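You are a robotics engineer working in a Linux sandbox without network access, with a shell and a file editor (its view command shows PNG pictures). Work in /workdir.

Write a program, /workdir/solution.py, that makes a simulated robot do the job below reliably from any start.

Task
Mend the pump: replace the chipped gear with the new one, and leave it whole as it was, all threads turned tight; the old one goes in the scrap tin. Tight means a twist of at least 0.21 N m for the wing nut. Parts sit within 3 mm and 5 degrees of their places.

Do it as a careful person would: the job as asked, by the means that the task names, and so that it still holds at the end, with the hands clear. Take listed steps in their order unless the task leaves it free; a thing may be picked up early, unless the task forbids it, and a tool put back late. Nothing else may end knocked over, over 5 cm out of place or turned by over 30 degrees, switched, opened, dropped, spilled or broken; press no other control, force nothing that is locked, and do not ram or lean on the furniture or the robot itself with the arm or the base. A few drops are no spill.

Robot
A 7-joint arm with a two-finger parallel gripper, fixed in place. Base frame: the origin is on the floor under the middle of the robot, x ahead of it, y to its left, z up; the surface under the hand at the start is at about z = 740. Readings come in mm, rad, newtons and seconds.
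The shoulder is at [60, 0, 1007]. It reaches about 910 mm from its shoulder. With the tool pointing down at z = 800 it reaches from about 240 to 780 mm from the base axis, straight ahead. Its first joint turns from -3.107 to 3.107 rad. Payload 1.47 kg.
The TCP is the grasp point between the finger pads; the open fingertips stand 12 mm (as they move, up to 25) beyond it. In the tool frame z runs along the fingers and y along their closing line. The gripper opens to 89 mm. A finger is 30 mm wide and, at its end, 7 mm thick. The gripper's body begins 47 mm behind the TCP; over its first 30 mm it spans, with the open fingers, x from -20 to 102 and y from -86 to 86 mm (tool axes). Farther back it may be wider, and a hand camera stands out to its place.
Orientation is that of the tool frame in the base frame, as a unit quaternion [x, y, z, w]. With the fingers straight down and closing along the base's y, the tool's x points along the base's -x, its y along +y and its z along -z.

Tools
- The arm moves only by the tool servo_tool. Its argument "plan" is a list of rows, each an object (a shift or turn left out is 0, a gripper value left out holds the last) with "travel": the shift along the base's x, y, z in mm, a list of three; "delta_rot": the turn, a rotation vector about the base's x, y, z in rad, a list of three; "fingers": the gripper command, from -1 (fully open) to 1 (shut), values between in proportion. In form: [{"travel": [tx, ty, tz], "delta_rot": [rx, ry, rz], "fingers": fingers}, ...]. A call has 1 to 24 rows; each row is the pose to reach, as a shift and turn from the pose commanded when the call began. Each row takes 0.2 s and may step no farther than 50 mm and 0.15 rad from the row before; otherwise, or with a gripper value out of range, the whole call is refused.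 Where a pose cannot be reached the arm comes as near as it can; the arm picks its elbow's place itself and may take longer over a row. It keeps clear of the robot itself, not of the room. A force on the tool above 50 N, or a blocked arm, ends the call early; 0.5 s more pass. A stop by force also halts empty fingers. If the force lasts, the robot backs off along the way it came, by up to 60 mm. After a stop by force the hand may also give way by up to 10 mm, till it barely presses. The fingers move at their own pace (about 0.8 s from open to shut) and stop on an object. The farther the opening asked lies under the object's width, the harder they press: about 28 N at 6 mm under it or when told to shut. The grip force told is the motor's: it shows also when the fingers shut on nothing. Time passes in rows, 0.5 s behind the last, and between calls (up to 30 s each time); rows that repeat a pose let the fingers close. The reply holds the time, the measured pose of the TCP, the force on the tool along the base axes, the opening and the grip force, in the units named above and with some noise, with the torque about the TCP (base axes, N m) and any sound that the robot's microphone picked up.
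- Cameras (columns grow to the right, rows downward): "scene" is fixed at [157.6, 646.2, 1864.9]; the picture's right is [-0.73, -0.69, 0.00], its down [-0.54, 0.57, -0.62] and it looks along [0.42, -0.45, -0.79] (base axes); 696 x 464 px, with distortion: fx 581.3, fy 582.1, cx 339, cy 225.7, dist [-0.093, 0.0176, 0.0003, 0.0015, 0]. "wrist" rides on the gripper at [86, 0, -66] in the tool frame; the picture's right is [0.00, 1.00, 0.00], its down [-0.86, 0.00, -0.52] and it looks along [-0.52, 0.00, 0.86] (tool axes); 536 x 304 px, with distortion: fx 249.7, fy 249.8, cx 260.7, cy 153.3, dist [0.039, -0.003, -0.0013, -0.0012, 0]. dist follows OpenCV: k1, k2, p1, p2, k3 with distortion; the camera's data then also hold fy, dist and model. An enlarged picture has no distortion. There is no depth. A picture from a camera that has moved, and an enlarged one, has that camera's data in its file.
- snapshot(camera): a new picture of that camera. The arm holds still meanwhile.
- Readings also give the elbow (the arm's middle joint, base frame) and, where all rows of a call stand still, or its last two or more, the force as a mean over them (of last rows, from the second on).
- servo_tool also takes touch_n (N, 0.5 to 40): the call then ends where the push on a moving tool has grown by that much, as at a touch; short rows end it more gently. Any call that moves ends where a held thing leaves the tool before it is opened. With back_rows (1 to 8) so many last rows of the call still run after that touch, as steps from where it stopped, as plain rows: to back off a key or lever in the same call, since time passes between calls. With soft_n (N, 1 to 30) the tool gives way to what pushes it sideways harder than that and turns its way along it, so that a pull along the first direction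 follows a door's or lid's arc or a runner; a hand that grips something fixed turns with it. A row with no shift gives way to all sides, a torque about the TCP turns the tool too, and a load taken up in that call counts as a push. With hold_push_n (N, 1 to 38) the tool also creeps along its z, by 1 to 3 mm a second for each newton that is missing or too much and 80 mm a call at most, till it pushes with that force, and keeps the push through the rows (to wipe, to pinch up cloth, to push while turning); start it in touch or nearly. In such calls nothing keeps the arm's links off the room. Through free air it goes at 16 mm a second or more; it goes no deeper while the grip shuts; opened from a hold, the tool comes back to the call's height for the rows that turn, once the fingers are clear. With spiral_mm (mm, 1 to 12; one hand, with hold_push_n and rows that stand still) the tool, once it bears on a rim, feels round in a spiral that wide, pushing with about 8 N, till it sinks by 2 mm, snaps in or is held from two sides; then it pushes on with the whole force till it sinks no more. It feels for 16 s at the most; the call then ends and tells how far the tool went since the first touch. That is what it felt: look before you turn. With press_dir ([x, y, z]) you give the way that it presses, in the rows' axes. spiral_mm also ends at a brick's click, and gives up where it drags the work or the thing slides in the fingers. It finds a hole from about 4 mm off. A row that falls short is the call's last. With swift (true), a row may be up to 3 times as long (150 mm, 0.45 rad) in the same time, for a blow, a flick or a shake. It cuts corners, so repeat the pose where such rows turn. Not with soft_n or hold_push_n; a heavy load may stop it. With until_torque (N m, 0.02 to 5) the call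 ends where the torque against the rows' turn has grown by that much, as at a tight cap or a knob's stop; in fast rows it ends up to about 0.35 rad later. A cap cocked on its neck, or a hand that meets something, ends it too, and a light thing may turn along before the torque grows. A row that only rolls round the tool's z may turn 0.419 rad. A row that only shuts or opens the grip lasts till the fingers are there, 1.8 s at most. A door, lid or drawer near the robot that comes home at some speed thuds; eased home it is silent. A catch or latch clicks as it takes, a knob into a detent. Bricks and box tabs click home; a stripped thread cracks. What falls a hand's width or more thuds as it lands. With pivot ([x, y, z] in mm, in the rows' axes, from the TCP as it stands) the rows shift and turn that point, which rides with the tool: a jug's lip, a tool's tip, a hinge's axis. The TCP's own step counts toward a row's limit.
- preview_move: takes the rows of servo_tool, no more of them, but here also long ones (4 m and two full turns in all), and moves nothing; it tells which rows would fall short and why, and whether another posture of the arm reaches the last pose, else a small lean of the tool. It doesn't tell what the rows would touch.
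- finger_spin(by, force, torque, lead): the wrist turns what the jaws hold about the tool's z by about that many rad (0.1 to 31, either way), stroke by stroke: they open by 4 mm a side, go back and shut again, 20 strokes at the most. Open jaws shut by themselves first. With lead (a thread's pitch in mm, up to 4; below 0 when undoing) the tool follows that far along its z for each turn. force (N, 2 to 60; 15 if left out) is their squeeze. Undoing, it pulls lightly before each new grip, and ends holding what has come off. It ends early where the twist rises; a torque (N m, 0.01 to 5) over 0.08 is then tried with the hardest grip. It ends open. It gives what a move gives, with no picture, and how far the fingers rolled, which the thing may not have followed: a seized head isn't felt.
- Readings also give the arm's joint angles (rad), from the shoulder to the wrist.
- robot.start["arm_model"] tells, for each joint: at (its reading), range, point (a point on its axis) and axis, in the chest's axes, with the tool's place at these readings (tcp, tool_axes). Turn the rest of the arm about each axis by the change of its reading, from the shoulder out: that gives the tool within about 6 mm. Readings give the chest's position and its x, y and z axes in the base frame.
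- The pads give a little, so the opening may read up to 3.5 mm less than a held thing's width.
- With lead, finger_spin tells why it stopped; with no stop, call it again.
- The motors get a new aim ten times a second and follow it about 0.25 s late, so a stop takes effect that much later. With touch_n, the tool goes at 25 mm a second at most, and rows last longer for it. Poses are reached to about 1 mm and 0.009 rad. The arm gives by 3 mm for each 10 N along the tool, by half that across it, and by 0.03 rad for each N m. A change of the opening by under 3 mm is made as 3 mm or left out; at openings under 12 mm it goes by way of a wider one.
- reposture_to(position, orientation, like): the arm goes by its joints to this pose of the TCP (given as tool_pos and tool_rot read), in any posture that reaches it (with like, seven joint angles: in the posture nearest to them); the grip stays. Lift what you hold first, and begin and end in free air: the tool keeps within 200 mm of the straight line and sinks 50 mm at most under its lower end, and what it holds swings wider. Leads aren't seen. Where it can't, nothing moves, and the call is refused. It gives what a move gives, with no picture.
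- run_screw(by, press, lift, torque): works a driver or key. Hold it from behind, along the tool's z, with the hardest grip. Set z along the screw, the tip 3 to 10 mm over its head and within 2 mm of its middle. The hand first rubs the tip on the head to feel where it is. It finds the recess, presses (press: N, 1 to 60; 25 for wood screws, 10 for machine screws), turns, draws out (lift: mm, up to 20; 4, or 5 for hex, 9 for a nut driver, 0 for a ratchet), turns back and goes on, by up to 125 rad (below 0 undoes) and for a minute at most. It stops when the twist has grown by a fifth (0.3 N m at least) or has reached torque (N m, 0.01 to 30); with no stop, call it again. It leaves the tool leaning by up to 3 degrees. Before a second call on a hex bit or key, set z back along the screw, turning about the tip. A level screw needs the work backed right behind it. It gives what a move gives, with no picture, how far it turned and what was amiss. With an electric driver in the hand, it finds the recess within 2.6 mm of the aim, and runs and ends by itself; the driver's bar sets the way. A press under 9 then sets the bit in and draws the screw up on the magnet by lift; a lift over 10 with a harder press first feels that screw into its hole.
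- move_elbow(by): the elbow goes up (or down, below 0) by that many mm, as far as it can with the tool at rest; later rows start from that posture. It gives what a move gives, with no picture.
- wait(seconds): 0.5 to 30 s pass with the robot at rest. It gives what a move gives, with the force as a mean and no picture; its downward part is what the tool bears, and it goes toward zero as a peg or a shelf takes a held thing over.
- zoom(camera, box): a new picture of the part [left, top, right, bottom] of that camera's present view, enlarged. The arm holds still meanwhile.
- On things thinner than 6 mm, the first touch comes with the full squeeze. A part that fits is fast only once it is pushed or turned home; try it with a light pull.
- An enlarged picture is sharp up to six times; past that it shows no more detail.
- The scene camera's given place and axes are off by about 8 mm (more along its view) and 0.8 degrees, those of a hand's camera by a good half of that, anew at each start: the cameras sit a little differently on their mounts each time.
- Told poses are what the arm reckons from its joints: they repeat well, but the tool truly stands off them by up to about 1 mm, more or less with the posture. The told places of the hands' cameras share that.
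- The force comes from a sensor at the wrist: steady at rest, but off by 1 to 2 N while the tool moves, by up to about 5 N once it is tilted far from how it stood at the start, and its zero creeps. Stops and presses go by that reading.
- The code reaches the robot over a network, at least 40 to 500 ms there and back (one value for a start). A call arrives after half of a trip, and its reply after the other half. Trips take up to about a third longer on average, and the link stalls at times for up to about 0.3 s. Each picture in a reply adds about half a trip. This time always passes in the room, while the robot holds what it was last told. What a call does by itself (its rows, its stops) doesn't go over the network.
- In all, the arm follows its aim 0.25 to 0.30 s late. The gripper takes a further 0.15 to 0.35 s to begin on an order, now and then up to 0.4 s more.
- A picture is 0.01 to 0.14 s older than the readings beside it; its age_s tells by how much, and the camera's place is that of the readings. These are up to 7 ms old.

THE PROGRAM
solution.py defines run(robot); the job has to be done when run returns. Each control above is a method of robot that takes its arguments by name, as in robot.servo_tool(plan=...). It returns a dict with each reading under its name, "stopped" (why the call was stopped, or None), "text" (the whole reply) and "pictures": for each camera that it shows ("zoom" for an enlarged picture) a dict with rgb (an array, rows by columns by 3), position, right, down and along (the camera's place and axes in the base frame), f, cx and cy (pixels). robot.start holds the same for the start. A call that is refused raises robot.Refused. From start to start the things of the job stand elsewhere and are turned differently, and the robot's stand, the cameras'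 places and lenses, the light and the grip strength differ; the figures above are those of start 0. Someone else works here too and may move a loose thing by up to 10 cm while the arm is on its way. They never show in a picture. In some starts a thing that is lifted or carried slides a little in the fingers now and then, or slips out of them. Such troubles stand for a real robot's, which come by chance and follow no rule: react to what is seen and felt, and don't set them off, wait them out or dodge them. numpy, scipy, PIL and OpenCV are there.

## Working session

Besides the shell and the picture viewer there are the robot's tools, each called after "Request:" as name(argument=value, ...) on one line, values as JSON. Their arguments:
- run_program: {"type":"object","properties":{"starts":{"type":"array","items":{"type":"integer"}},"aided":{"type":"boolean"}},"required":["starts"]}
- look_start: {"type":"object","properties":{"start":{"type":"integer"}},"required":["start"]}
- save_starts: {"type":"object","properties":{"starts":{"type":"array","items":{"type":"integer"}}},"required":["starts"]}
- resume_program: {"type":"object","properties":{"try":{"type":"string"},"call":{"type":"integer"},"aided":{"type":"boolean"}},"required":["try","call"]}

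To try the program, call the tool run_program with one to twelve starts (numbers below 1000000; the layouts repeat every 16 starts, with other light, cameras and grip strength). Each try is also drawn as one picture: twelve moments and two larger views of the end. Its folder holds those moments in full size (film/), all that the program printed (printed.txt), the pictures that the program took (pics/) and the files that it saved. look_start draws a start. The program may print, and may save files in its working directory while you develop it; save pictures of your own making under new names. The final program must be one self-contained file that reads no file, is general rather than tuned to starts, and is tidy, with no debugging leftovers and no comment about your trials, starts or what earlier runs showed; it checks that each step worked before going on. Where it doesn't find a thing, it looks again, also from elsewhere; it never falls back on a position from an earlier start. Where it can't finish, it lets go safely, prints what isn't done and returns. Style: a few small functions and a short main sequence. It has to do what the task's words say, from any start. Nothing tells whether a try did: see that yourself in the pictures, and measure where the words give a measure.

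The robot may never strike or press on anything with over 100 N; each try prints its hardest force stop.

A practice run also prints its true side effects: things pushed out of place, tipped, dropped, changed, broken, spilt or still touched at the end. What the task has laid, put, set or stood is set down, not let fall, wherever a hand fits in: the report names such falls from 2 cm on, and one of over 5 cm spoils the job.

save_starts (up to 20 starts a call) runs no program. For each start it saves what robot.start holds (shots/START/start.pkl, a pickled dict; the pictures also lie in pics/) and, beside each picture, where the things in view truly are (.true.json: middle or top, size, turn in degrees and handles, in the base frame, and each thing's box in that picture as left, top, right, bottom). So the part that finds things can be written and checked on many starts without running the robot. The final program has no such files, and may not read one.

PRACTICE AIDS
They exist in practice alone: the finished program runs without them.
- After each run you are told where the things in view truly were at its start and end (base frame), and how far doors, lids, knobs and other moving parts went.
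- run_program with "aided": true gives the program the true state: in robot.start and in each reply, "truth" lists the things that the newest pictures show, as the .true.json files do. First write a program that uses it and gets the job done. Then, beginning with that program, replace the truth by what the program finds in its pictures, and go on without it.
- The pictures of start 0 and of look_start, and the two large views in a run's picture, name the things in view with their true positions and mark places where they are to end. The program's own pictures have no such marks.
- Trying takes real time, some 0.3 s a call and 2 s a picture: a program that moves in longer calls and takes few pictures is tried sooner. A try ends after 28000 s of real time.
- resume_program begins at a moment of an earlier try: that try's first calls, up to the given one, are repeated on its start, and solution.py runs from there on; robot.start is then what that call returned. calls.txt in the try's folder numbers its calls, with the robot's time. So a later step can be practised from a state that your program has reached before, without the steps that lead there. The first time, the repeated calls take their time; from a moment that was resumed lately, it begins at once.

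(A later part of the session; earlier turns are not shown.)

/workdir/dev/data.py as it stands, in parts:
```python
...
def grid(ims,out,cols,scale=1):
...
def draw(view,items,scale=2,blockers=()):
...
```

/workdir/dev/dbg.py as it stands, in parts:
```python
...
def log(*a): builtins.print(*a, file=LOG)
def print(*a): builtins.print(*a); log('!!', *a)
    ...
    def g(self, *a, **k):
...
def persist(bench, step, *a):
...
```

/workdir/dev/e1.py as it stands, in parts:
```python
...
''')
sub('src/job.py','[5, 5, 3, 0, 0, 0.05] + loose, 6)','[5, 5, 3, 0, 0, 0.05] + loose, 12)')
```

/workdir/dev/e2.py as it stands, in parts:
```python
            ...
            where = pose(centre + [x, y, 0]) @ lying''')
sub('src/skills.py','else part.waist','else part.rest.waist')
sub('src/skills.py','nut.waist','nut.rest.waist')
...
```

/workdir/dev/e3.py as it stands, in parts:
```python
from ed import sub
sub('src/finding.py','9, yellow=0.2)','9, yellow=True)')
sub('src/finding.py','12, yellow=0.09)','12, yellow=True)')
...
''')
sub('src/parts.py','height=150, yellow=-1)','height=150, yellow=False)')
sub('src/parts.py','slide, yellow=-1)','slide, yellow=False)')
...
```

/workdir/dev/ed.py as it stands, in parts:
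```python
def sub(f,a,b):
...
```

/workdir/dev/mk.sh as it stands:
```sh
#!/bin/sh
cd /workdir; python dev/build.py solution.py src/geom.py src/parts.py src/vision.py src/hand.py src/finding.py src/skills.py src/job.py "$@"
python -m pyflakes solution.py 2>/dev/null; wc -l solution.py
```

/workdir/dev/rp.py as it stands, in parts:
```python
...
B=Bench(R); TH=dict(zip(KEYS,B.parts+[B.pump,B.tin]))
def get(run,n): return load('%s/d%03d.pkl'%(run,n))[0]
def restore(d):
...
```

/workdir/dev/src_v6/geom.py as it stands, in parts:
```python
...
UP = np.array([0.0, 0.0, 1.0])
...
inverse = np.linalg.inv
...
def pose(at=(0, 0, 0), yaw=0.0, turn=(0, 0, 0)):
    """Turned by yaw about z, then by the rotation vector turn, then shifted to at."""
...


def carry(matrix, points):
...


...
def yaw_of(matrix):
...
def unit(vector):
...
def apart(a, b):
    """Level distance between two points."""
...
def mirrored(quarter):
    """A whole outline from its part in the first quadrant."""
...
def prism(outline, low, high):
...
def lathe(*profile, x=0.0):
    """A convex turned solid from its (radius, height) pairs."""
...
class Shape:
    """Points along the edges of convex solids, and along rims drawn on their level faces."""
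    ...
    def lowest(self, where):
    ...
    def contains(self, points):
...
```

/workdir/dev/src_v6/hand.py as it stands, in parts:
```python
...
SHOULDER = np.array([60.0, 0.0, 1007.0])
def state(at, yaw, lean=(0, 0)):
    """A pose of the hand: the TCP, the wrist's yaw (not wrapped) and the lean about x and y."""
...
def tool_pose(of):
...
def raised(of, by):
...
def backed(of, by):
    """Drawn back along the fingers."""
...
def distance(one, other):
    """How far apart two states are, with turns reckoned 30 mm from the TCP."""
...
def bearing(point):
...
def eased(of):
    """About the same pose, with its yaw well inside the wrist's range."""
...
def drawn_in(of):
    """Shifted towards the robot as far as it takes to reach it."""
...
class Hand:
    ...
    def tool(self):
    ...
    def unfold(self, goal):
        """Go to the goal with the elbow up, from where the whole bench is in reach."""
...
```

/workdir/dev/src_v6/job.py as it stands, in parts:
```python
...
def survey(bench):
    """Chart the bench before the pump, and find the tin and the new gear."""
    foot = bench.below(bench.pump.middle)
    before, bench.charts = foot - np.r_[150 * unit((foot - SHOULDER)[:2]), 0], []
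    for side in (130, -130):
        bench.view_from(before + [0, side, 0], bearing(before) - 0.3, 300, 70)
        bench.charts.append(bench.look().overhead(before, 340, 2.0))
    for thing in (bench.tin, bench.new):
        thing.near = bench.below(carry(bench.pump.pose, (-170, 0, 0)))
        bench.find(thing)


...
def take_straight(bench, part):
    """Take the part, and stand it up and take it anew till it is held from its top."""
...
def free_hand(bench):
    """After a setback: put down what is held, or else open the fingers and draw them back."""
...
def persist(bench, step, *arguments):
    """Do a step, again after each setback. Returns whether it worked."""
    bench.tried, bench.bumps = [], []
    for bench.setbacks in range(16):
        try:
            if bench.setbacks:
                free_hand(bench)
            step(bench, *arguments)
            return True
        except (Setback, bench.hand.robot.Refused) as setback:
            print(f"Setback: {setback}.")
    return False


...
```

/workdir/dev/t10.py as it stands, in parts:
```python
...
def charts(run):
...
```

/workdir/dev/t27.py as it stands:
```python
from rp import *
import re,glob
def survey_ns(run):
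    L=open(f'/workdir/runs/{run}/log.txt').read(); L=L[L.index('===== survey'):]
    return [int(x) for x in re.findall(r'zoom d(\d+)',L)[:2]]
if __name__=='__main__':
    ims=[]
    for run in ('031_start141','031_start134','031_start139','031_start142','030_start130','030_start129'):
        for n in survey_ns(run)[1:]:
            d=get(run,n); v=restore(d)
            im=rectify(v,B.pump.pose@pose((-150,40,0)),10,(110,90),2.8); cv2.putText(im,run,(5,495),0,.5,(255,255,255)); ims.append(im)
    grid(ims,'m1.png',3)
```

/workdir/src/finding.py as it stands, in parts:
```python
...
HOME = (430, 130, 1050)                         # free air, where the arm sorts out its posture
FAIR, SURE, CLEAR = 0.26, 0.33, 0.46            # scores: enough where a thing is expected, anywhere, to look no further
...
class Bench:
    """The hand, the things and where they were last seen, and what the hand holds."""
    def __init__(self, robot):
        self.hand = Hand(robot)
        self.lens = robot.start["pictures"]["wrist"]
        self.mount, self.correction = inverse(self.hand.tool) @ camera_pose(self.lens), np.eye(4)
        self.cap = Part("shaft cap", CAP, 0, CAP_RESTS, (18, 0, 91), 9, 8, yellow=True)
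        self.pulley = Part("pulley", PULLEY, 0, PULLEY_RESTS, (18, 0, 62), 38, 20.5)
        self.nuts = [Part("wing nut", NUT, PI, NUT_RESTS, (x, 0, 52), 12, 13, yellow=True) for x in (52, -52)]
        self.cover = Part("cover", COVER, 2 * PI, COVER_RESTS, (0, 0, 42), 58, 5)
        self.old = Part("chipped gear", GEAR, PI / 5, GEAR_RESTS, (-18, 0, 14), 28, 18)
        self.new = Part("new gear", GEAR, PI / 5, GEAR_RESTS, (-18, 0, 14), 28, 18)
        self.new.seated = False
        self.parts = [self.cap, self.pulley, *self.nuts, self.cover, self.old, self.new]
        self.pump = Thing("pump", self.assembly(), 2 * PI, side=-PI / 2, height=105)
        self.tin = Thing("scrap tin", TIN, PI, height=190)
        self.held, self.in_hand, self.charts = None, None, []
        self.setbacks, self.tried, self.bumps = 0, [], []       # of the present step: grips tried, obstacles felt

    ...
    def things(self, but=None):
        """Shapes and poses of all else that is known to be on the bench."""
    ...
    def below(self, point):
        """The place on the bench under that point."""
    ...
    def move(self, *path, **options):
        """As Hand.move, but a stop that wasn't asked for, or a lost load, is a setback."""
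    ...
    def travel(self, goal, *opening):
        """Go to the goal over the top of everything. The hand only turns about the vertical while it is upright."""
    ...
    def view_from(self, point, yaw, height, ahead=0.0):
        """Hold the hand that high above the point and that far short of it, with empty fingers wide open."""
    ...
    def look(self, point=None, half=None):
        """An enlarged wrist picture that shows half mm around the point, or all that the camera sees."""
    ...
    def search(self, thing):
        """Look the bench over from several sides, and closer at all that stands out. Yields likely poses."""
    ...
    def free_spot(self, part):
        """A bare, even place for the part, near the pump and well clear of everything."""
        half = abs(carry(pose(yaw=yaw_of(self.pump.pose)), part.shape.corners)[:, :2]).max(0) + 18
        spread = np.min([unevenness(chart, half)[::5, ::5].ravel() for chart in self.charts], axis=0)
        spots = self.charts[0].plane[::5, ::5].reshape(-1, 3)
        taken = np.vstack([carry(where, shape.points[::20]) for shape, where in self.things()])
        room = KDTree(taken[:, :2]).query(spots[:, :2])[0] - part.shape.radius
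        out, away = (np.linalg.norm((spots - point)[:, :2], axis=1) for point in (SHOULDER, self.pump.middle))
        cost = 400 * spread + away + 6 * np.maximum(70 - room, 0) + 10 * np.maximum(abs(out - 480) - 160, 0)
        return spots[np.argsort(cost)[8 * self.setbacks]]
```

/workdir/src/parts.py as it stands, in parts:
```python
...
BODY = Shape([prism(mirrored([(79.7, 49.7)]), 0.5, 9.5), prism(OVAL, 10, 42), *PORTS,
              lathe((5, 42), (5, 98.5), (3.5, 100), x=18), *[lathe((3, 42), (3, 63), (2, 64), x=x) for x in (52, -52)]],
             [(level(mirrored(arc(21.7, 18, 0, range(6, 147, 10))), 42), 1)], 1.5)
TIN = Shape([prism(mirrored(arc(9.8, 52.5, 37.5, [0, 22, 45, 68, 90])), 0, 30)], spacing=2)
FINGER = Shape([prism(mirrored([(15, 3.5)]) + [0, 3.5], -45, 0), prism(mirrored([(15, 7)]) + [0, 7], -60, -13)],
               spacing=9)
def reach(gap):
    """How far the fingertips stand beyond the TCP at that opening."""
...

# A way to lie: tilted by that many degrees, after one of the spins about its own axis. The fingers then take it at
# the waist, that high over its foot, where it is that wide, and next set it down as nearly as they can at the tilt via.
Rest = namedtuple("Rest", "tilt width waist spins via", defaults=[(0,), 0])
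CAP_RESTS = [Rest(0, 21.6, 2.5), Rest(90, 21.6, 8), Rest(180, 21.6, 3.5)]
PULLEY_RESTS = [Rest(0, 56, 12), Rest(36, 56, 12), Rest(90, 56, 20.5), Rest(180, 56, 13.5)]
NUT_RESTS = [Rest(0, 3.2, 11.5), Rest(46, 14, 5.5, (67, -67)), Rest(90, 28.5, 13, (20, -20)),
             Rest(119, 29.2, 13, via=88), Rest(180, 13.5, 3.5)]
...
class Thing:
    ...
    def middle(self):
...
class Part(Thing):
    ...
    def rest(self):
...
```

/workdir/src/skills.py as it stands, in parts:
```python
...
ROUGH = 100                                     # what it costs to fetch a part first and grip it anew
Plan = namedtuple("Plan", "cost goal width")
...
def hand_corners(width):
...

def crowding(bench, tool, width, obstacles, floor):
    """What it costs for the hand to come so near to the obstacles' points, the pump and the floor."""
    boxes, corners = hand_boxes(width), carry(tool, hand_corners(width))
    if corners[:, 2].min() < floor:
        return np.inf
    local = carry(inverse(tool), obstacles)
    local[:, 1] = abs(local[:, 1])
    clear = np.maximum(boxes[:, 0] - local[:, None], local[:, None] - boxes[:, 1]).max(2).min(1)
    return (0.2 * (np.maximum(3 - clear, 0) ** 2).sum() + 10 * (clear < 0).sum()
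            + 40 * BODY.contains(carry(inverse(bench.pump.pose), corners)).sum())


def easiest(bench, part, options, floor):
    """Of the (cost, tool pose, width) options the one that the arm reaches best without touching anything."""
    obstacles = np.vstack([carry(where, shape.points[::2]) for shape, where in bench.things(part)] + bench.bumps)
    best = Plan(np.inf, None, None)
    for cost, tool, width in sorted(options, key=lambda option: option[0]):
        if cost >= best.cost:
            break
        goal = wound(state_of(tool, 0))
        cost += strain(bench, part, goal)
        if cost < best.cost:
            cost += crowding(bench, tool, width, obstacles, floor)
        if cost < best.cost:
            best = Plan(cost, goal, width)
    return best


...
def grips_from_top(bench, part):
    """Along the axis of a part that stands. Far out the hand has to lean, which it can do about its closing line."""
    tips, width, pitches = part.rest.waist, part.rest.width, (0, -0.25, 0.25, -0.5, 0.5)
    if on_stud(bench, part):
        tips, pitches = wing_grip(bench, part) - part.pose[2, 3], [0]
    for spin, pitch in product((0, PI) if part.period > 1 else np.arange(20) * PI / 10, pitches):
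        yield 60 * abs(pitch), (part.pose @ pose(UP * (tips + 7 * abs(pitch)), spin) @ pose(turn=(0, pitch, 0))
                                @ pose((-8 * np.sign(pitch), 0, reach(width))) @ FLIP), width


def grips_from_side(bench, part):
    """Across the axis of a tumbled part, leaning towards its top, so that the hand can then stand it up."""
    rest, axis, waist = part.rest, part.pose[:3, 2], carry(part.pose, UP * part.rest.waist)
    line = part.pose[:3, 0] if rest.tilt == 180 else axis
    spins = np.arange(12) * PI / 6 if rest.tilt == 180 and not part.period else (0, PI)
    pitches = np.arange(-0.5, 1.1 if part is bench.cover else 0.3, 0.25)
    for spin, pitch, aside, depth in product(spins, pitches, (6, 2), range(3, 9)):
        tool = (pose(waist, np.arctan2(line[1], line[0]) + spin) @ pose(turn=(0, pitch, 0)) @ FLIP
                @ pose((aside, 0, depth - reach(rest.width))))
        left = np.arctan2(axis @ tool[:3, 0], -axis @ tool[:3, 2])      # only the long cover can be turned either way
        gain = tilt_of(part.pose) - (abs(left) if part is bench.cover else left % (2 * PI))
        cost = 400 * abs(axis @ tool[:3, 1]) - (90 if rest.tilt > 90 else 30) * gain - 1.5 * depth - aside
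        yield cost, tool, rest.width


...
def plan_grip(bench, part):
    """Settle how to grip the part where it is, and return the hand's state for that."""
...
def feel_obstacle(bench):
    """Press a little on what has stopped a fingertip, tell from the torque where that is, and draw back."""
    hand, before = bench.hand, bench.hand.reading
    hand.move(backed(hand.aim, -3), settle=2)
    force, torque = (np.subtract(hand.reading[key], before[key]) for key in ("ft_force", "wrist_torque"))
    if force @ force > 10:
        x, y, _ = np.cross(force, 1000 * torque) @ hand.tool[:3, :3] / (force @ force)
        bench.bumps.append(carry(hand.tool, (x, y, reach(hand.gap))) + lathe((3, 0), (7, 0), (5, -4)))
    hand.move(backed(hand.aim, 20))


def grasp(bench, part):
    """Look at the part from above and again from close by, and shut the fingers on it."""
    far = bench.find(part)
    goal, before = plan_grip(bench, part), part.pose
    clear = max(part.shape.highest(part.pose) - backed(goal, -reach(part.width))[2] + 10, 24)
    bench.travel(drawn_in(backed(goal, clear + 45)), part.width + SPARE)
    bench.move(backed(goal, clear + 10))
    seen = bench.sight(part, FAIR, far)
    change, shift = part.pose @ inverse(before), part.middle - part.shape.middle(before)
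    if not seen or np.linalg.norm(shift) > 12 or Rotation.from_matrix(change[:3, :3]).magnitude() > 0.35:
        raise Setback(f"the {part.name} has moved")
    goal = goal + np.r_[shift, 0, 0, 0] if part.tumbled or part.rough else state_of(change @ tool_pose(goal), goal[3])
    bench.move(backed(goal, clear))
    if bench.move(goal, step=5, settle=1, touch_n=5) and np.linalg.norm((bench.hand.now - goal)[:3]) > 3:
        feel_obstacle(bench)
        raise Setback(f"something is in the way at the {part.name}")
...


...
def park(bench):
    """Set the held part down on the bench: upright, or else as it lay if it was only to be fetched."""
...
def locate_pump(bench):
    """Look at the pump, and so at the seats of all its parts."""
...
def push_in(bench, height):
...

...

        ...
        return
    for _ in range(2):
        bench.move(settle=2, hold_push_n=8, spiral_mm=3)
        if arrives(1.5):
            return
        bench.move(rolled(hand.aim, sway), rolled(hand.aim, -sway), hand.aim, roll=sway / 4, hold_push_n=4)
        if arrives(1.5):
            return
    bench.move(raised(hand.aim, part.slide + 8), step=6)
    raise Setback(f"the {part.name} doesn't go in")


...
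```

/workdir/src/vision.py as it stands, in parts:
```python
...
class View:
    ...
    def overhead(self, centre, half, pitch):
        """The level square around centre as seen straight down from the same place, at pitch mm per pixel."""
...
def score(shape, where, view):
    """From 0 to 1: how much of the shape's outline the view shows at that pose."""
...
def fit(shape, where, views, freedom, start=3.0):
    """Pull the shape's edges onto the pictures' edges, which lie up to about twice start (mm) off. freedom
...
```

```bash
cd /workdir/dev; export PYTHONDONTWRITEBYTECODE=1; rm -rf src_v6; cp -r ../src src_v6; cat > t9.py <<'EOF'
from ed import sub
sub('src/parts.py', '''FINGER = Shape(''', '''BOARD = Shape([prism(mirrored([(390, 155)]) - [0, 40], -14, 0),          # under the pump, with a block on it
               prism(mirrored([(28, 28)]) + [-205, 30], 0, 10)], spacing=4)
FINGER = Shape(''')
sub('src/finding.py', '''        self.held, self.in_hand, self.charts = None, None, []
''', '''        self.held, self.in_hand, self.charts, self.board = None, None, [], []
''')
sub('src/finding.py', '''part.shape.corners)[:, :2]).max(0) + 18''', '''part.shape.corners)[:, :2]).max(0).clip(27) + 18''')
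sub('src/job.py', '''    """Chart the bench before the pump, and find the tin and the new gear."""
    foot = bench.below(bench.pump.middle)
    before, bench.charts = foot - np.r_[150 * unit((foot - SHOULDER)[:2]), 0], []
    for side in (130, -130):
        bench.view_from(before + [0, side, 0], bearing(before) - 0.3, 300, 70)
        bench.charts.append(bench.look().overhead(before, 340, 2.0))
''', '''    """Chart the bench before the pump, and find the board, the tin and the new gear."""
    foot, views = bench.below(bench.pump.middle), []
    before = foot - np.r_[150 * unit((foot - SHOULDER)[:2]), 0]
    for side in (130, -130):
        bench.view_from(before + [0, side, 0], bearing(before) - 0.3, 300, 70)
        views.append(bench.look())
    bench.charts = [view.overhead(before, 340, 2.0) for view in views]
    board = fit(BOARD, bench.pump.pose, views, [15, 15, 0, 0, 0, 0.05], 10)[0]
    if max(score(BOARD, board, view) for view in views) > FAIR:
        bench.board = [(BOARD, pose(-1.5 * UP) @ board)]
''')
sub('src/skills.py', '''def crowding(bench, tool, width, obstacles, floor):
    """What it costs for the hand to come so near to the obstacles' points, the pump and the floor."""''',
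'''def crowding(tool, width, obstacles, solids, floor):
    """What it costs for the hand to come so near to the obstacles' points, the solids and the floor."""''')
sub('src/skills.py', '''            + 40 * BODY.contains(carry(inverse(bench.pump.pose), corners)).sum())''',
'''            + sum(40 * shape.contains(carry(inverse(where), corners)).sum() for shape, where in solids))''')
sub('src/skills.py', '''    obstacles = np.vstack([carry(where, shape.points[::2]) for shape, where in bench.things(part)] + bench.bumps)
    best = Plan(np.inf, None, None)
''', '''    board, best = [] if bench.held else bench.board, Plan(np.inf, None, None)
    obstacles = np.vstack([carry(at, shape.points[::2]) for shape, at in bench.things(part) + board] + bench.bumps)
''')
sub('src/skills.py', '''crowding(bench, tool, width, obstacles, floor)''', '''crowding(tool, width, obstacles, [(BODY, bench.pump.pose), *board], floor)''')
sub('src/skills.py', '''    hand.move(backed(hand.aim, -3), settle=2)
    force, torque = (np.subtract(hand.reading[key], before[key]) for key in ("ft_force", "wrist_torque"))
    if force @ force > 10:
        x, y, _ = np.cross(force, 1000 * torque) @ hand.tool[:3, :3] / (force @ force)
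        bench.bumps.append(carry(hand.tool, (x, y, reach(hand.gap))) + lathe((3, 0), (7, 0), (5, -4)))
    hand.move(backed(hand.aim, 20))
''', '''    for _ in range(2):
        hand.move(backed(hand.aim, -3), settle=2)
        force, torque = (np.subtract(hand.reading[key], before[key]) for key in ("ft_force", "wrist_torque"))
        if force @ force > 20:
            x, y, _ = np.cross(force, 1000 * torque) @ hand.tool[:3, :3] / (force @ force)
            bench.bumps.append(carry(hand.tool, (x, y, reach(hand.gap))) + lathe((3, 0), (7, 0), (5, -4)))
            break
    hand.move(backed(hand.aim, 22))
''')
sub('src/skills.py', '''    bench.move(backed(goal, clear))
    if bench.move(goal, step=5, settle=1, touch_n=5) and np.linalg.norm((bench.hand.now - goal)[:3]) > 3:
''', '''    graze = 2 * (part.tumbled and backed(goal, -reach(part.width))[2] < part.shape.lowest(part.pose) + 2)
    bench.move(backed(goal, clear))
    if bench.move(raised(goal, -graze), step=5, settle=1, touch_n=5) and distance(bench.hand.now, goal) > 3:
''')
sub('src/job.py', 'range(16)', 'range(20)')
EOF
python t9.py; cat > t28.py <<'EOF'
from rp import *
from t27 import survey_ns
import glob,os
rng=np.random.default_rng(0); ims=[]
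for run in sorted(os.path.basename(p) for p in glob.glob('/workdir/runs/03[01]_start*')):
    vs=[restore(get(run,n)) for n in survey_ns(run)]
    out=[]
    for off in ((0,0,0),(12,-10,.05),(-15,10,-.06),(60,50,.1)):
        t=time.time(); b=fit(BOARD,B.pump.pose@pose((*off[:2],0),off[2]),vs,[15,15,0,0,0,.05],10)[0]; r=inverse(B.pump.pose)@b
        out.append('%6.1f %5.1f %4.1f s %.2f'%(*r[:2,3],np.degrees(yaw_of(r)),max(score(BOARD,b,v) for v in vs)))
        if off==(0,0,0) and len(ims)<6: ims+=[draw(v,[(BOARD,b)],1.15) for v in vs]
    print(run,' | '.join(out),'%.1fs'%(time.time()-t))
grid(ims,'m1.png',3)
EOF
python t28.py
```

```text
030_start118    1.7   1.5 -0.0 s 0.48 |    1.7  -5.1 -0.0 s 0.41 |    1.6   1.5 -0.0 s 0.48 |   63.7  44.4  6.7 s 0.08 0.0s
030_start122    0.3   1.4  0.1 s 0.54 |    0.3  -5.4  0.1 s 0.50 |    0.3   1.4  0.1 s 0.54 |   62.5  43.7  6.8 s 0.08 0.0s
030_start123    1.7   1.2  0.0 s 0.58 |    1.7   1.2  0.0 s 0.58 |    1.7   1.2  0.0 s 0.58 |   61.8  42.8  7.3 s 0.12 0.0s
030_start124    0.5   1.4  0.1 s 0.55 |    0.6   1.4  0.1 s 0.55 |    0.5   1.4  0.1 s 0.55 |   62.6  44.2  6.9 s 0.10 0.0s
030_start125    2.0   1.2  0.0 s 0.49 |    1.1  -1.1  0.9 s 0.35 |    2.0   1.2  0.0 s 0.49 |   62.4  42.3  7.4 s 0.09 0.0s
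030_start126    1.7   2.0  0.1 s 0.41 |    1.2  -1.1  0.8 s 0.36 |    1.6   2.0  0.1 s 0.41 |   63.6  43.0  7.5 s 0.06 0.0s
030_start127    2.3   1.8  0.0 s 0.54 |    2.3   1.8  0.0 s 0.54 |    2.3   1.8 -0.0 s 0.54 |   63.7  41.4  7.1 s 0.09 0.0s
030_start128   -0.8   1.7  0.0 s 0.41 |   -1.2  -1.2  0.8 s 0.37 |   -0.8   1.7  0.0 s 0.41 |   62.5  43.2  6.8 s 0.08 0.0s
030_start129    0.7   1.4  0.0 s 0.50 |    0.7  -5.5  0.1 s 0.42 |    0.7   1.4  0.0 s 0.50 |   61.8  45.9  6.6 s 0.08 0.0s
030_start130    0.3   1.5  0.1 s 0.53 |    0.3  -5.2  0.1 s 0.45 |    0.2   1.5  0.1 s 0.53 |   63.7  43.3  7.5 s 0.08 0.0s
030_start131   -1.2  -0.7  0.2 s 0.58 |   -1.2  -0.9  0.2 s 0.58 |   -1.2  -0.7  0.2 s 0.58 |   60.9  53.5  4.3 s 0.07 0.0s
030_start132    1.0   1.5  0.1 s 0.51 |    1.0   1.5  0.1 s 0.51 |    1.0   1.5  0.1 s 0.51 |   64.1  44.1  7.0 s 0.10 0.0s
031_start133    1.4   1.6 -0.0 s 0.45 |    1.4  -4.5  0.1 s 0.48 |    1.4   1.6 -0.0 s 0.45 |   64.9  40.6  7.2 s 0.09 0.0s
031_start134    2.7   2.0  0.0 s 0.45 |    2.7   2.0  0.0 s 0.45 |    2.7   2.0  0.0 s 0.45 |   63.7  44.3  6.7 s 0.09 0.0s
031_start135    1.7   2.0 -0.0 s 0.49 |    4.6  -1.6 -0.9 s 0.36 |    1.7   2.0 -0.0 s 0.49 |   63.0  52.6  4.6 s 0.07 0.0s
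031_start136    1.0   0.8 -0.0 s 0.58 |    1.0   0.8 -0.0 s 0.58 |    0.9   0.8 -0.0 s 0.58 |   61.8  54.6  4.0 s 0.09 0.0s
031_start137    0.1  -0.0 -0.1 s 0.56 |    0.7  -1.9  0.6 s 0.44 |    0.1  -0.0 -0.1 s 0.56 |   61.8  45.4  7.4 s 0.08 0.0s
031_start138   -0.5   1.3  0.1 s 0.51 |   -0.5  -5.4  0.1 s 0.47 |   -0.5   1.3  0.1 s 0.51 |   61.1  42.2  7.4 s 0.09 0.0s
031_start139    1.6   0.8  0.1 s 0.51 |    1.6   0.8  0.1 s 0.51 |    1.6   0.8  0.1 s 0.51 |   61.7  42.8  7.2 s 0.10 0.0s
031_start140    1.0   1.2  0.1 s 0.53 |    1.0   1.2  0.1 s 0.53 |    1.0   1.2  0.0 s 0.53 |   63.5  44.0  7.2 s 0.10 0.0s
031_start141    0.7   1.1  0.0 s 0.53 |    0.6  -6.3  0.0 s 0.41 |    0.6   1.1  0.0 s 0.53 |   60.6  44.1  7.0 s 0.09 0.0s
031_start142    0.0  -1.6 -0.6 s 0.37 |   -0.2  -5.5  0.1 s 0.46 |   -0.2   1.2  0.1 s 0.47 |   62.5  41.8  7.4 s 0.05 0.0s
031_start143   -0.3   1.7  0.2 s 0.47 |   -0.3   1.7  0.2 s 0.47 |   -0.3   1.7  0.2 s 0.47 |   61.1  46.8  6.6 s 0.09 0.0s
031_start144   -0.5   1.5  0.0 s 0.44 |   -0.9  -1.8  0.7 s 0.40 |   -0.5   1.5  0.0 s 0.44 |   62.8  41.3  7.2 s 0.08 0.0s
```

View /workdir/dev/m1.png

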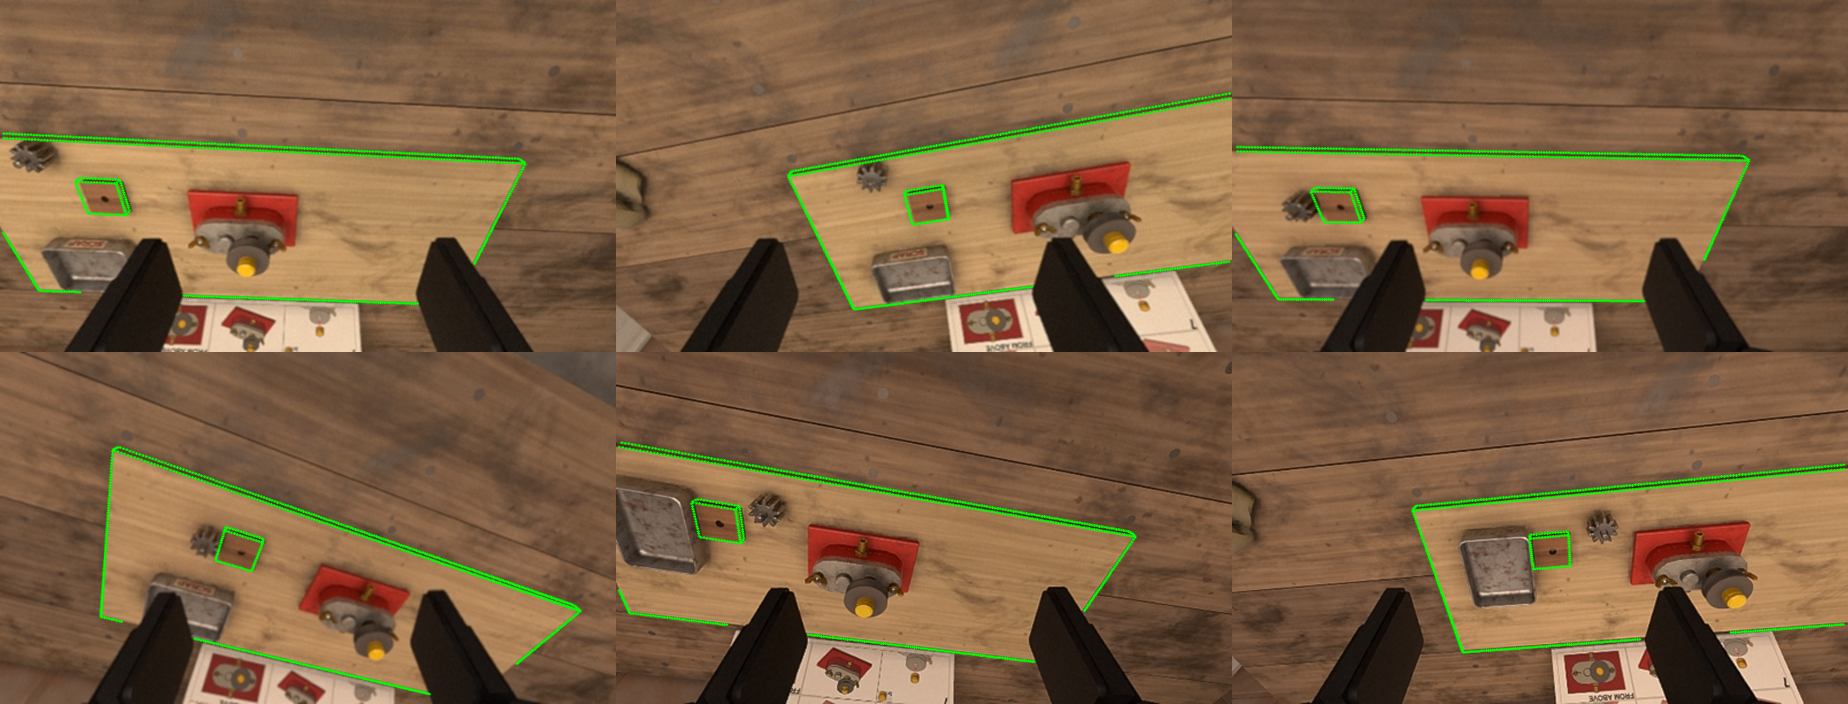

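```bash
cd /workdir/dev; export PYTHONDONTWRITEBYTECODE=1; cat > t9.py <<'EOF'
from ed import sub
sub('src/parts.py', '- [0, 40], -14, 0)', '- [0, 40], -13, 0)')
sub('src/job.py', '[15, 15, 0, 0, 0, 0.05], 10)[0]', '[15, 15, 0, 0, 0, 0.05], 7)[0]')
EOF
python t9.py; cat > t29.py <<'EOF'
from rp import *
from t27 import survey_ns
import skills as S, re, glob, os
def board(run):
    vs=[restore(get(run,n)) for n in survey_ns(run)]
    return [(BOARD,pose(-1.5*UP)@fit(BOARD,B.pump.pose,vs,[15,15,0,0,0,.05],7)[0])]
def plan(part,bd):
    B.board=bd; B.tried=[]; B.bumps=[]; g=S.plan_grip(B,part); h=inverse(part.pose)@tool_pose(g)
    c=carry(inverse(BD[0][1]),carry(tool_pose(g),S.hand_corners(part.width)))
    return g,'%s w %.1f tip %s line %s lean %.0f inside %d'%('rough' if part.rough else 'proper',part.width,carry(h,UP*reach(part.width)).round(),h[:3,1].round(1),np.degrees(np.hypot(*g[4:])),BOARD.contains(c).sum())
for run in sorted(os.path.basename(p) for p in glob.glob('/workdir/runs/03[01]_start*')):
    BD=board(run); L=open(f'/workdir/runs/{run}/log.txt').read().split('\n'); same=0
    for i,l in enumerate(L):
        if 'GRIP' in l:
            z=[x for x in L[i:i+12] if 'zoom d' in x]; r=[x for x in L[i:i+12] if 'REFINE2' in x]
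            if not z or not r: continue
            n=int(z[0][-3:]); restore(get(run,n)); at=np.array(re.search(r'at \[([^]]*)\]',r[0]).group(1).split(),float)
            part=min([p for p in B.parts if p.pose is not None and p.name in r[0]],key=lambda p:apart(p.middle,at))
            a,b=plan(part,[]),plan(part,BD)
            if distance(a[0],b[0])>.01: print(run,n,part.name,part.middle.round(),'\n    ',a[1],'\n    ',b[1])
            else: same+=1
    print(run,'same',same,(inverse(B.pump.pose)@BD[0][1])[:2,3].round(1))
EOF
python t29.py 2>&1 | tail -90
```

```text
030_start118 same 22 [-2.5  8.4]
030_start122 same 14 [0.3 1. ]
030_start123 same 12 [0.9 1.2]
030_start124 same 13 [-0.3  1.1]
030_start125 same 13 [2.  2.3]
030_start126 same 12 [ 2.3 -0.2]
030_start127 same 13 [2.7 1.9]
030_start128 same 12 [-0.4  0.2]
030_start129 same 12 [1.3 1.8]
030_start130 same 13 [0.2 1.2]
030_start131 same 12 [-2.4 -0.5]
030_start132 same 12 [1.3 0.6]
031_start133 same 12 [0.3 3.3]
031_start134 100 wing nut [622.  84. 755.] 
     proper w 29.2 tip [ 0.  0. 20.] line [-1.  0.  0.] lean 0 inside 8 
     rough w 13.2 tip [0. 4. 7.] line [-1.  0. -0.] lean 0 inside 0
031_start134 same 21 [2.8 2.4]
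031_start135 same 12 [1.3 1.8]
031_start136 same 16 [ 1.6 -0.4]
031_start137 same 12 [ 0.9 -0.3]
031_start138 same 13 [0.3 1.2]
031_start139 same 15 [ 0.8 -0.1]
031_start140 same 13 [-0.1  1.2]
031_start141 96 wing nut [587. 259. 745.] 
     proper w 28.5 tip [-2. -6. 19.] line [-1.   0.3  0. ] lean 0 inside 1 
     proper w 28.5 tip [-2. -6. 15.] line [-1.   0.3  0. ] lean 0 inside 1
031_start141 99 wing nut [589. 259. 745.] 
     proper w 28.5 tip [-2. -6. 19.] line [-1.   0.3  0. ] lean 0 inside 1 
     proper w 28.5 tip [-2. -6. 15.] line [-1.   0.3  0. ] lean 0 inside 1
031_start141 102 wing nut [595. 255. 746.] 
     proper w 29.2 tip [-0. -1. 20.] line [-1.  0.  0.] lean 0 inside 2 
     proper w 29.2 tip [-0. -3. 17.] line [-1.  0.  0.] lean 0 inside 1
031_start141 105 wing nut [596. 256. 748.] 
     proper w 29.2 tip [-0.  0. 20.] line [-1. -0. -0.] lean 0 inside 3 
     proper w 29.2 tip [ 0. -2. 16.] line [-1. -0. -0.] lean 0 inside 1
031_start141 108 wing nut [595. 254. 744.] 
     proper w 29.2 tip [ 0. -1. 20.] line [-1. -0. -0.] lean 0 inside 7 
     proper w 29.2 tip [ 0. -2. 16.] line [-1. -0. -0.] lean 0 inside 1
031_start141 136 wing nut [612. 193. 748.] 
     proper w 28.5 tip [ 4. -6. 19.] line [-0.9 -0.5 -0. ] lean 14 inside 4 
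     proper w 28.5 tip [ 1. -2. 19.] line [-0.9 -0.5  0. ] lean 14 inside 0
031_start141 139 wing nut [611. 193. 748.] 
     proper w 28.5 tip [ 3. -6. 19.] line [-0.9 -0.5 -0. ] lean 14 inside 4 
     proper w 28.5 tip [ 1. -2. 19.] line [-0.9 -0.5 -0. ] lean 14 inside 0
031_start141 142 wing nut [612. 193. 749.] 
     proper w 28.5 tip [ 2. -5. 20.] line [-0.9 -0.4 -0. ] lean 14 inside 4 
     proper w 28.5 tip [ 1. -2. 19.] line [-0.9 -0.4 -0. ] lean 14 inside 0
031_start141 148 wing nut [612. 193. 748.] 
     proper w 28.5 tip [ 4. -6. 19.] line [-0.9 -0.5 -0. ] lean 14 inside 4 
     proper w 28.5 tip [ 1. -2. 19.] line [-0.9 -0.5 -0. ] lean 14 inside 0
031_start141 151 wing nut [611. 193. 748.] 
     proper w 28.5 tip [ 3. -6. 19.] line [-0.9 -0.5 -0. ] lean 14 inside 4 
     proper w 28.5 tip [ 1. -2. 19.] line [-0.9 -0.5 -0. ] lean 14 inside 0
031_start141 154 wing nut [612. 193. 750.] 
     proper w 28.5 tip [ 2. -5. 20.] line [-0.9 -0.5 -0. ] lean 14 inside 4 
     proper w 28.5 tip [ 1. -2. 19.] line [-0.9 -0.5 -0. ] lean 14 inside 0
031_start141 163 wing nut [611. 193. 747.] 
     proper w 28.5 tip [ 3. -5. 19.] line [-0.9 -0.5 -0. ] lean 14 inside 4 
     rough w 23.5 tip [-2.  2. 11.] line [-0.4 -0.4  0.8] lean 0 inside 0
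031_start141 same 17 [1.  0.9]
031_start142 same 12 [-0.2  1.2]
031_start143 same 13 [0.6 0.4]
031_start144 same 12 [-0.8  1.8]
```

```bash
cd /workdir/dev; export PYTHONDONTWRITEBYTECODE=1; cat > t9.py <<'EOF'
from ed import sub
sub('src/skills.py', '''    return (0.2 * (np.maximum(3 - clear, 0) ** 2).sum() + 10 * (clear < 0).sum()
            + sum(40 * shape.contains(carry(inverse(where), corners)).sum() for shape, where in solids))''',
'''    inside = sum(shape.contains(carry(inverse(where), corners)).sum() for shape, where in solids)
    return 0.2 * (np.maximum(3 - clear, 0) ** 2).sum() + 10 * (clear < 0).sum() + 40 * inside + ROUGH * (inside > 0)''')
sub('src/skills.py', 'range(3, 9)', 'range(rest.depth, 9)')
sub('src/parts.py', '''# A way to lie: tilted by that many degrees, after one of the spins about its own axis. The fingers then take it at
# the waist, that high over its foot, where it is that wide, and next set it down as nearly as they can at the tilt via.
Rest = namedtuple("Rest", "tilt width waist spins via", defaults=[(0,), 0])''',
'''# A way to lie: tilted by that many degrees, after one of the spins about its own axis. The fingers then take it at
# the waist, that high over its foot, where it is that wide, reaching at least that depth past its axis. Next they
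# set it down as nearly as they can at the tilt via.
Rest = namedtuple("Rest", "tilt width waist spins depth via", defaults=[(0,), 3, 0])''')
sub('src/parts.py', 'Rest(90, 28.5, 13, (20, -20))', 'Rest(90, 28.5, 13, (20, -20), depth=6)')
EOF
python t9.py; python t29.py 2>&1 | grep -v same | awk 'NR%3!=2'; cat drop3.py
```

```text
031_start134 100 wing nut [622.  84. 755.] 
     rough w 13.2 tip [0. 4. 7.] line [-1.  0. -0.] lean 0 inside 0
031_start141 96 wing nut [587. 259. 745.] 
     proper w 28.5 tip [-2. -6.  7.] line [ 1.  -0.3  0. ] lean 0 inside 0
031_start141 99 wing nut [589. 259. 745.] 
     proper w 28.5 tip [-2. -6.  7.] line [ 1.  -0.3  0. ] lean 0 inside 0
031_start141 102 wing nut [595. 255. 746.] 
     rough w 13.2 tip [0. 4. 5.] line [ 1. -0.  0.] lean 17 inside 0
031_start141 105 wing nut [596. 256. 748.] 
     rough w 26.0 tip [-1. -4. 13.] line [ 0.7 -0.3 -0.6] lean 0 inside 0
031_start141 108 wing nut [595. 254. 744.] 
     rough w 26.1 tip [-1. -5. 13.] line [ 0.7 -0.3 -0.6] lean 0 inside 0
031_start141 136 wing nut [612. 193. 748.] 
     rough w 22.7 tip [-3.  2. 11.] line [-0.4 -0.5  0.8] lean 0 inside 0
031_start141 139 wing nut [611. 193. 748.] 
     rough w 23.3 tip [-2.  2. 11.] line [-0.4 -0.4  0.8] lean 0 inside 0
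031_start141 142 wing nut [612. 193. 749.] 
     rough w 14.2 tip [-3.  2.  7.] line [0.6 0.2 0.8] lean 0 inside 0
031_start141 145 wing nut [611. 192. 746.] 
     rough w 15.4 tip [-2.  2.  7.] line [-0.8 -0.3 -0.6] lean 34 inside 0
031_start141 148 wing nut [612. 193. 748.] 
     rough w 22.9 tip [-3.  2. 11.] line [-0.4 -0.5  0.8] lean 0 inside 0
031_start141 151 wing nut [611. 193. 748.] 
     rough w 23.3 tip [-2.  2. 11.] line [-0.4 -0.4  0.8] lean 0 inside 0
031_start141 154 wing nut [612. 193. 750.] 
     rough w 14.2 tip [-3.  2.  7.] line [0.6 0.2 0.8] lean 0 inside 0
031_start141 157 wing nut [611. 192. 746.] 
     rough w 20.8 tip [-1. -2. -2.] line [-0.9 -0.4 -0.1] lean 0 inside 0
031_start141 160 wing nut [612. 193. 747.] 
     rough w 22.9 tip [-3.  2. 11.] line [-0.4 -0.5  0.8] lean 0 inside 0
031_start141 163 wing nut [611. 193. 747.] 
     rough w 23.5 tip [-2.  2. 11.] line [-0.4 -0.4  0.8] lean 0 inside 0
def toss(bench, part, rng, k):
    """let a part fall from over the pump, as a slip would"""
    seat = bench.pump.pose @ part.seat
    goal = easiest(bench, part, [(0, seat @ pose(yaw=spin) @ inverse(bench.in_hand), part.width) for spin in np.arange(0, 6, PI if part is bench.cover else PI / 4)], seat[2, 3] - 9).goal
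    shift = rng.normal(0, [4, 15, 30][k % 3], 2)
    goal = raised(goal, 115 - part.seat[2, 3] + rng.uniform(0, 15)) + np.r_[shift, 0, 0, 0, 0]
    bench.travel(drawn_in(goal)); log('TOSS', part.name, shift.round())
    part.near, part.pose, bench.held = bench.below(goal), None, None
    bench.move(bench.hand.gap + 20, bench.hand.aim, bench.hand.aim)
def again(bench, part, rng, k):
    locate_pump(bench); take_straight(bench, part)
    toss(bench, part, rng, k) if k < 3 else park(bench)
def _persist(bench, step, *arguments):
    bench.tried, bench.bumps = [], []
    for bench.setbacks in range(8):
        try:
            if bench.setbacks: free_hand(bench)
            step(bench, *arguments); return True
        except (Setback, bench.hand.robot.Refused) as setback: print(f"Setback: {setback}.")
    return False
def _run(robot):
    bench = Bench(robot); rng = np.random.default_rng(int(robot.start['pictures']['wrist']['rgb'].sum()))
    bench.hand.unfold(state(HOME, 0))
    persist(bench, calibrate); persist(bench, survey)
    for part in (bench.cap, bench.pulley, *bench.nuts, bench.cover, bench.old):
        if part in (bench.nuts[1], bench.cover):
            persist(bench, take_off, part); continue
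        for k in range(4):
            log('===== again', part.name, k)
            if not _persist(bench, again, part, rng, k):
                print('FAILED', part.name, k); _persist(bench, free_hand)
                bench.view_from(bench.pump.middle, 0, 230, 70); bench.look()
                if part.pose is None: part.pose = pose((0, 0, 0))
                break
```

```bash
cd /workdir/dev; export PYTHONDONTWRITEBYTECODE=1; cat > drop4.py <<'EOF'
def toss(bench, part, rng, k):
    """let a part fall at the board's edge, the block or the plate's rim"""
    at = [(rng.uniform(-100, 100), rng.uniform(112, 135)), (-205, 30) + rng.choice([-1, 1], 2) * rng.uniform(15, 42, 2), (rng.uniform(-80, 80), rng.choice([-1, 1]) * rng.uniform(40, 62))][[0, 1, 0, 2][k % 4]]
    goal = eased(state(carry(bench.pump.pose, (*at, [70, 100, 70, 135][k % 4])), bench.hand.aim[3] + rng.uniform(-1.5, 1.5)))
    bench.travel(drawn_in(goal)); log('TOSS', part.name, np.round(at))
    part.near, part.pose, bench.held = bench.below(goal), None, None
    bench.move(bench.hand.gap + 20, bench.hand.aim, bench.hand.aim)
def again(bench, part, rng, k, n):
    locate_pump(bench); take_straight(bench, part)
    toss(bench, part, rng, k) if k < n else park(bench)
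def _persist(bench, step, *arguments):
    bench.tried, bench.bumps = [], []
    for bench.setbacks in range(10):
        try:
            if bench.setbacks: free_hand(bench)
            step(bench, *arguments); builtins.print('ok', bench.setbacks, end='; '); return True
        except (Setback, bench.hand.robot.Refused) as setback: log(f"!! Setback: {setback}.")
    return False
def _run(robot):
    bench = Bench(robot); rng = np.random.default_rng(int(robot.start['pictures']['wrist']['rgb'].sum()))
    bench.hand.unfold(state(HOME, 0))
    persist(bench, calibrate); persist(bench, survey)
    for part, n in ((bench.cap, 2), (bench.pulley, 0), (bench.nuts[0], 8)):
        for k in range(n + 1):
            log('===== again', part.name, k)
            if not _persist(bench, again, part, rng, k, n):
                print('FAILED', part.name, k); _persist(bench, free_hand)
                bench.view_from(part.near, 0, 230, 70); bench.look()
                if part.pose is None: part.pose = pose((0, 0, 0))
                break
EOF
cd ..; dev/mk.sh dev/dbg.py dev/drop4.py
```

```text
1511 solution.py
```

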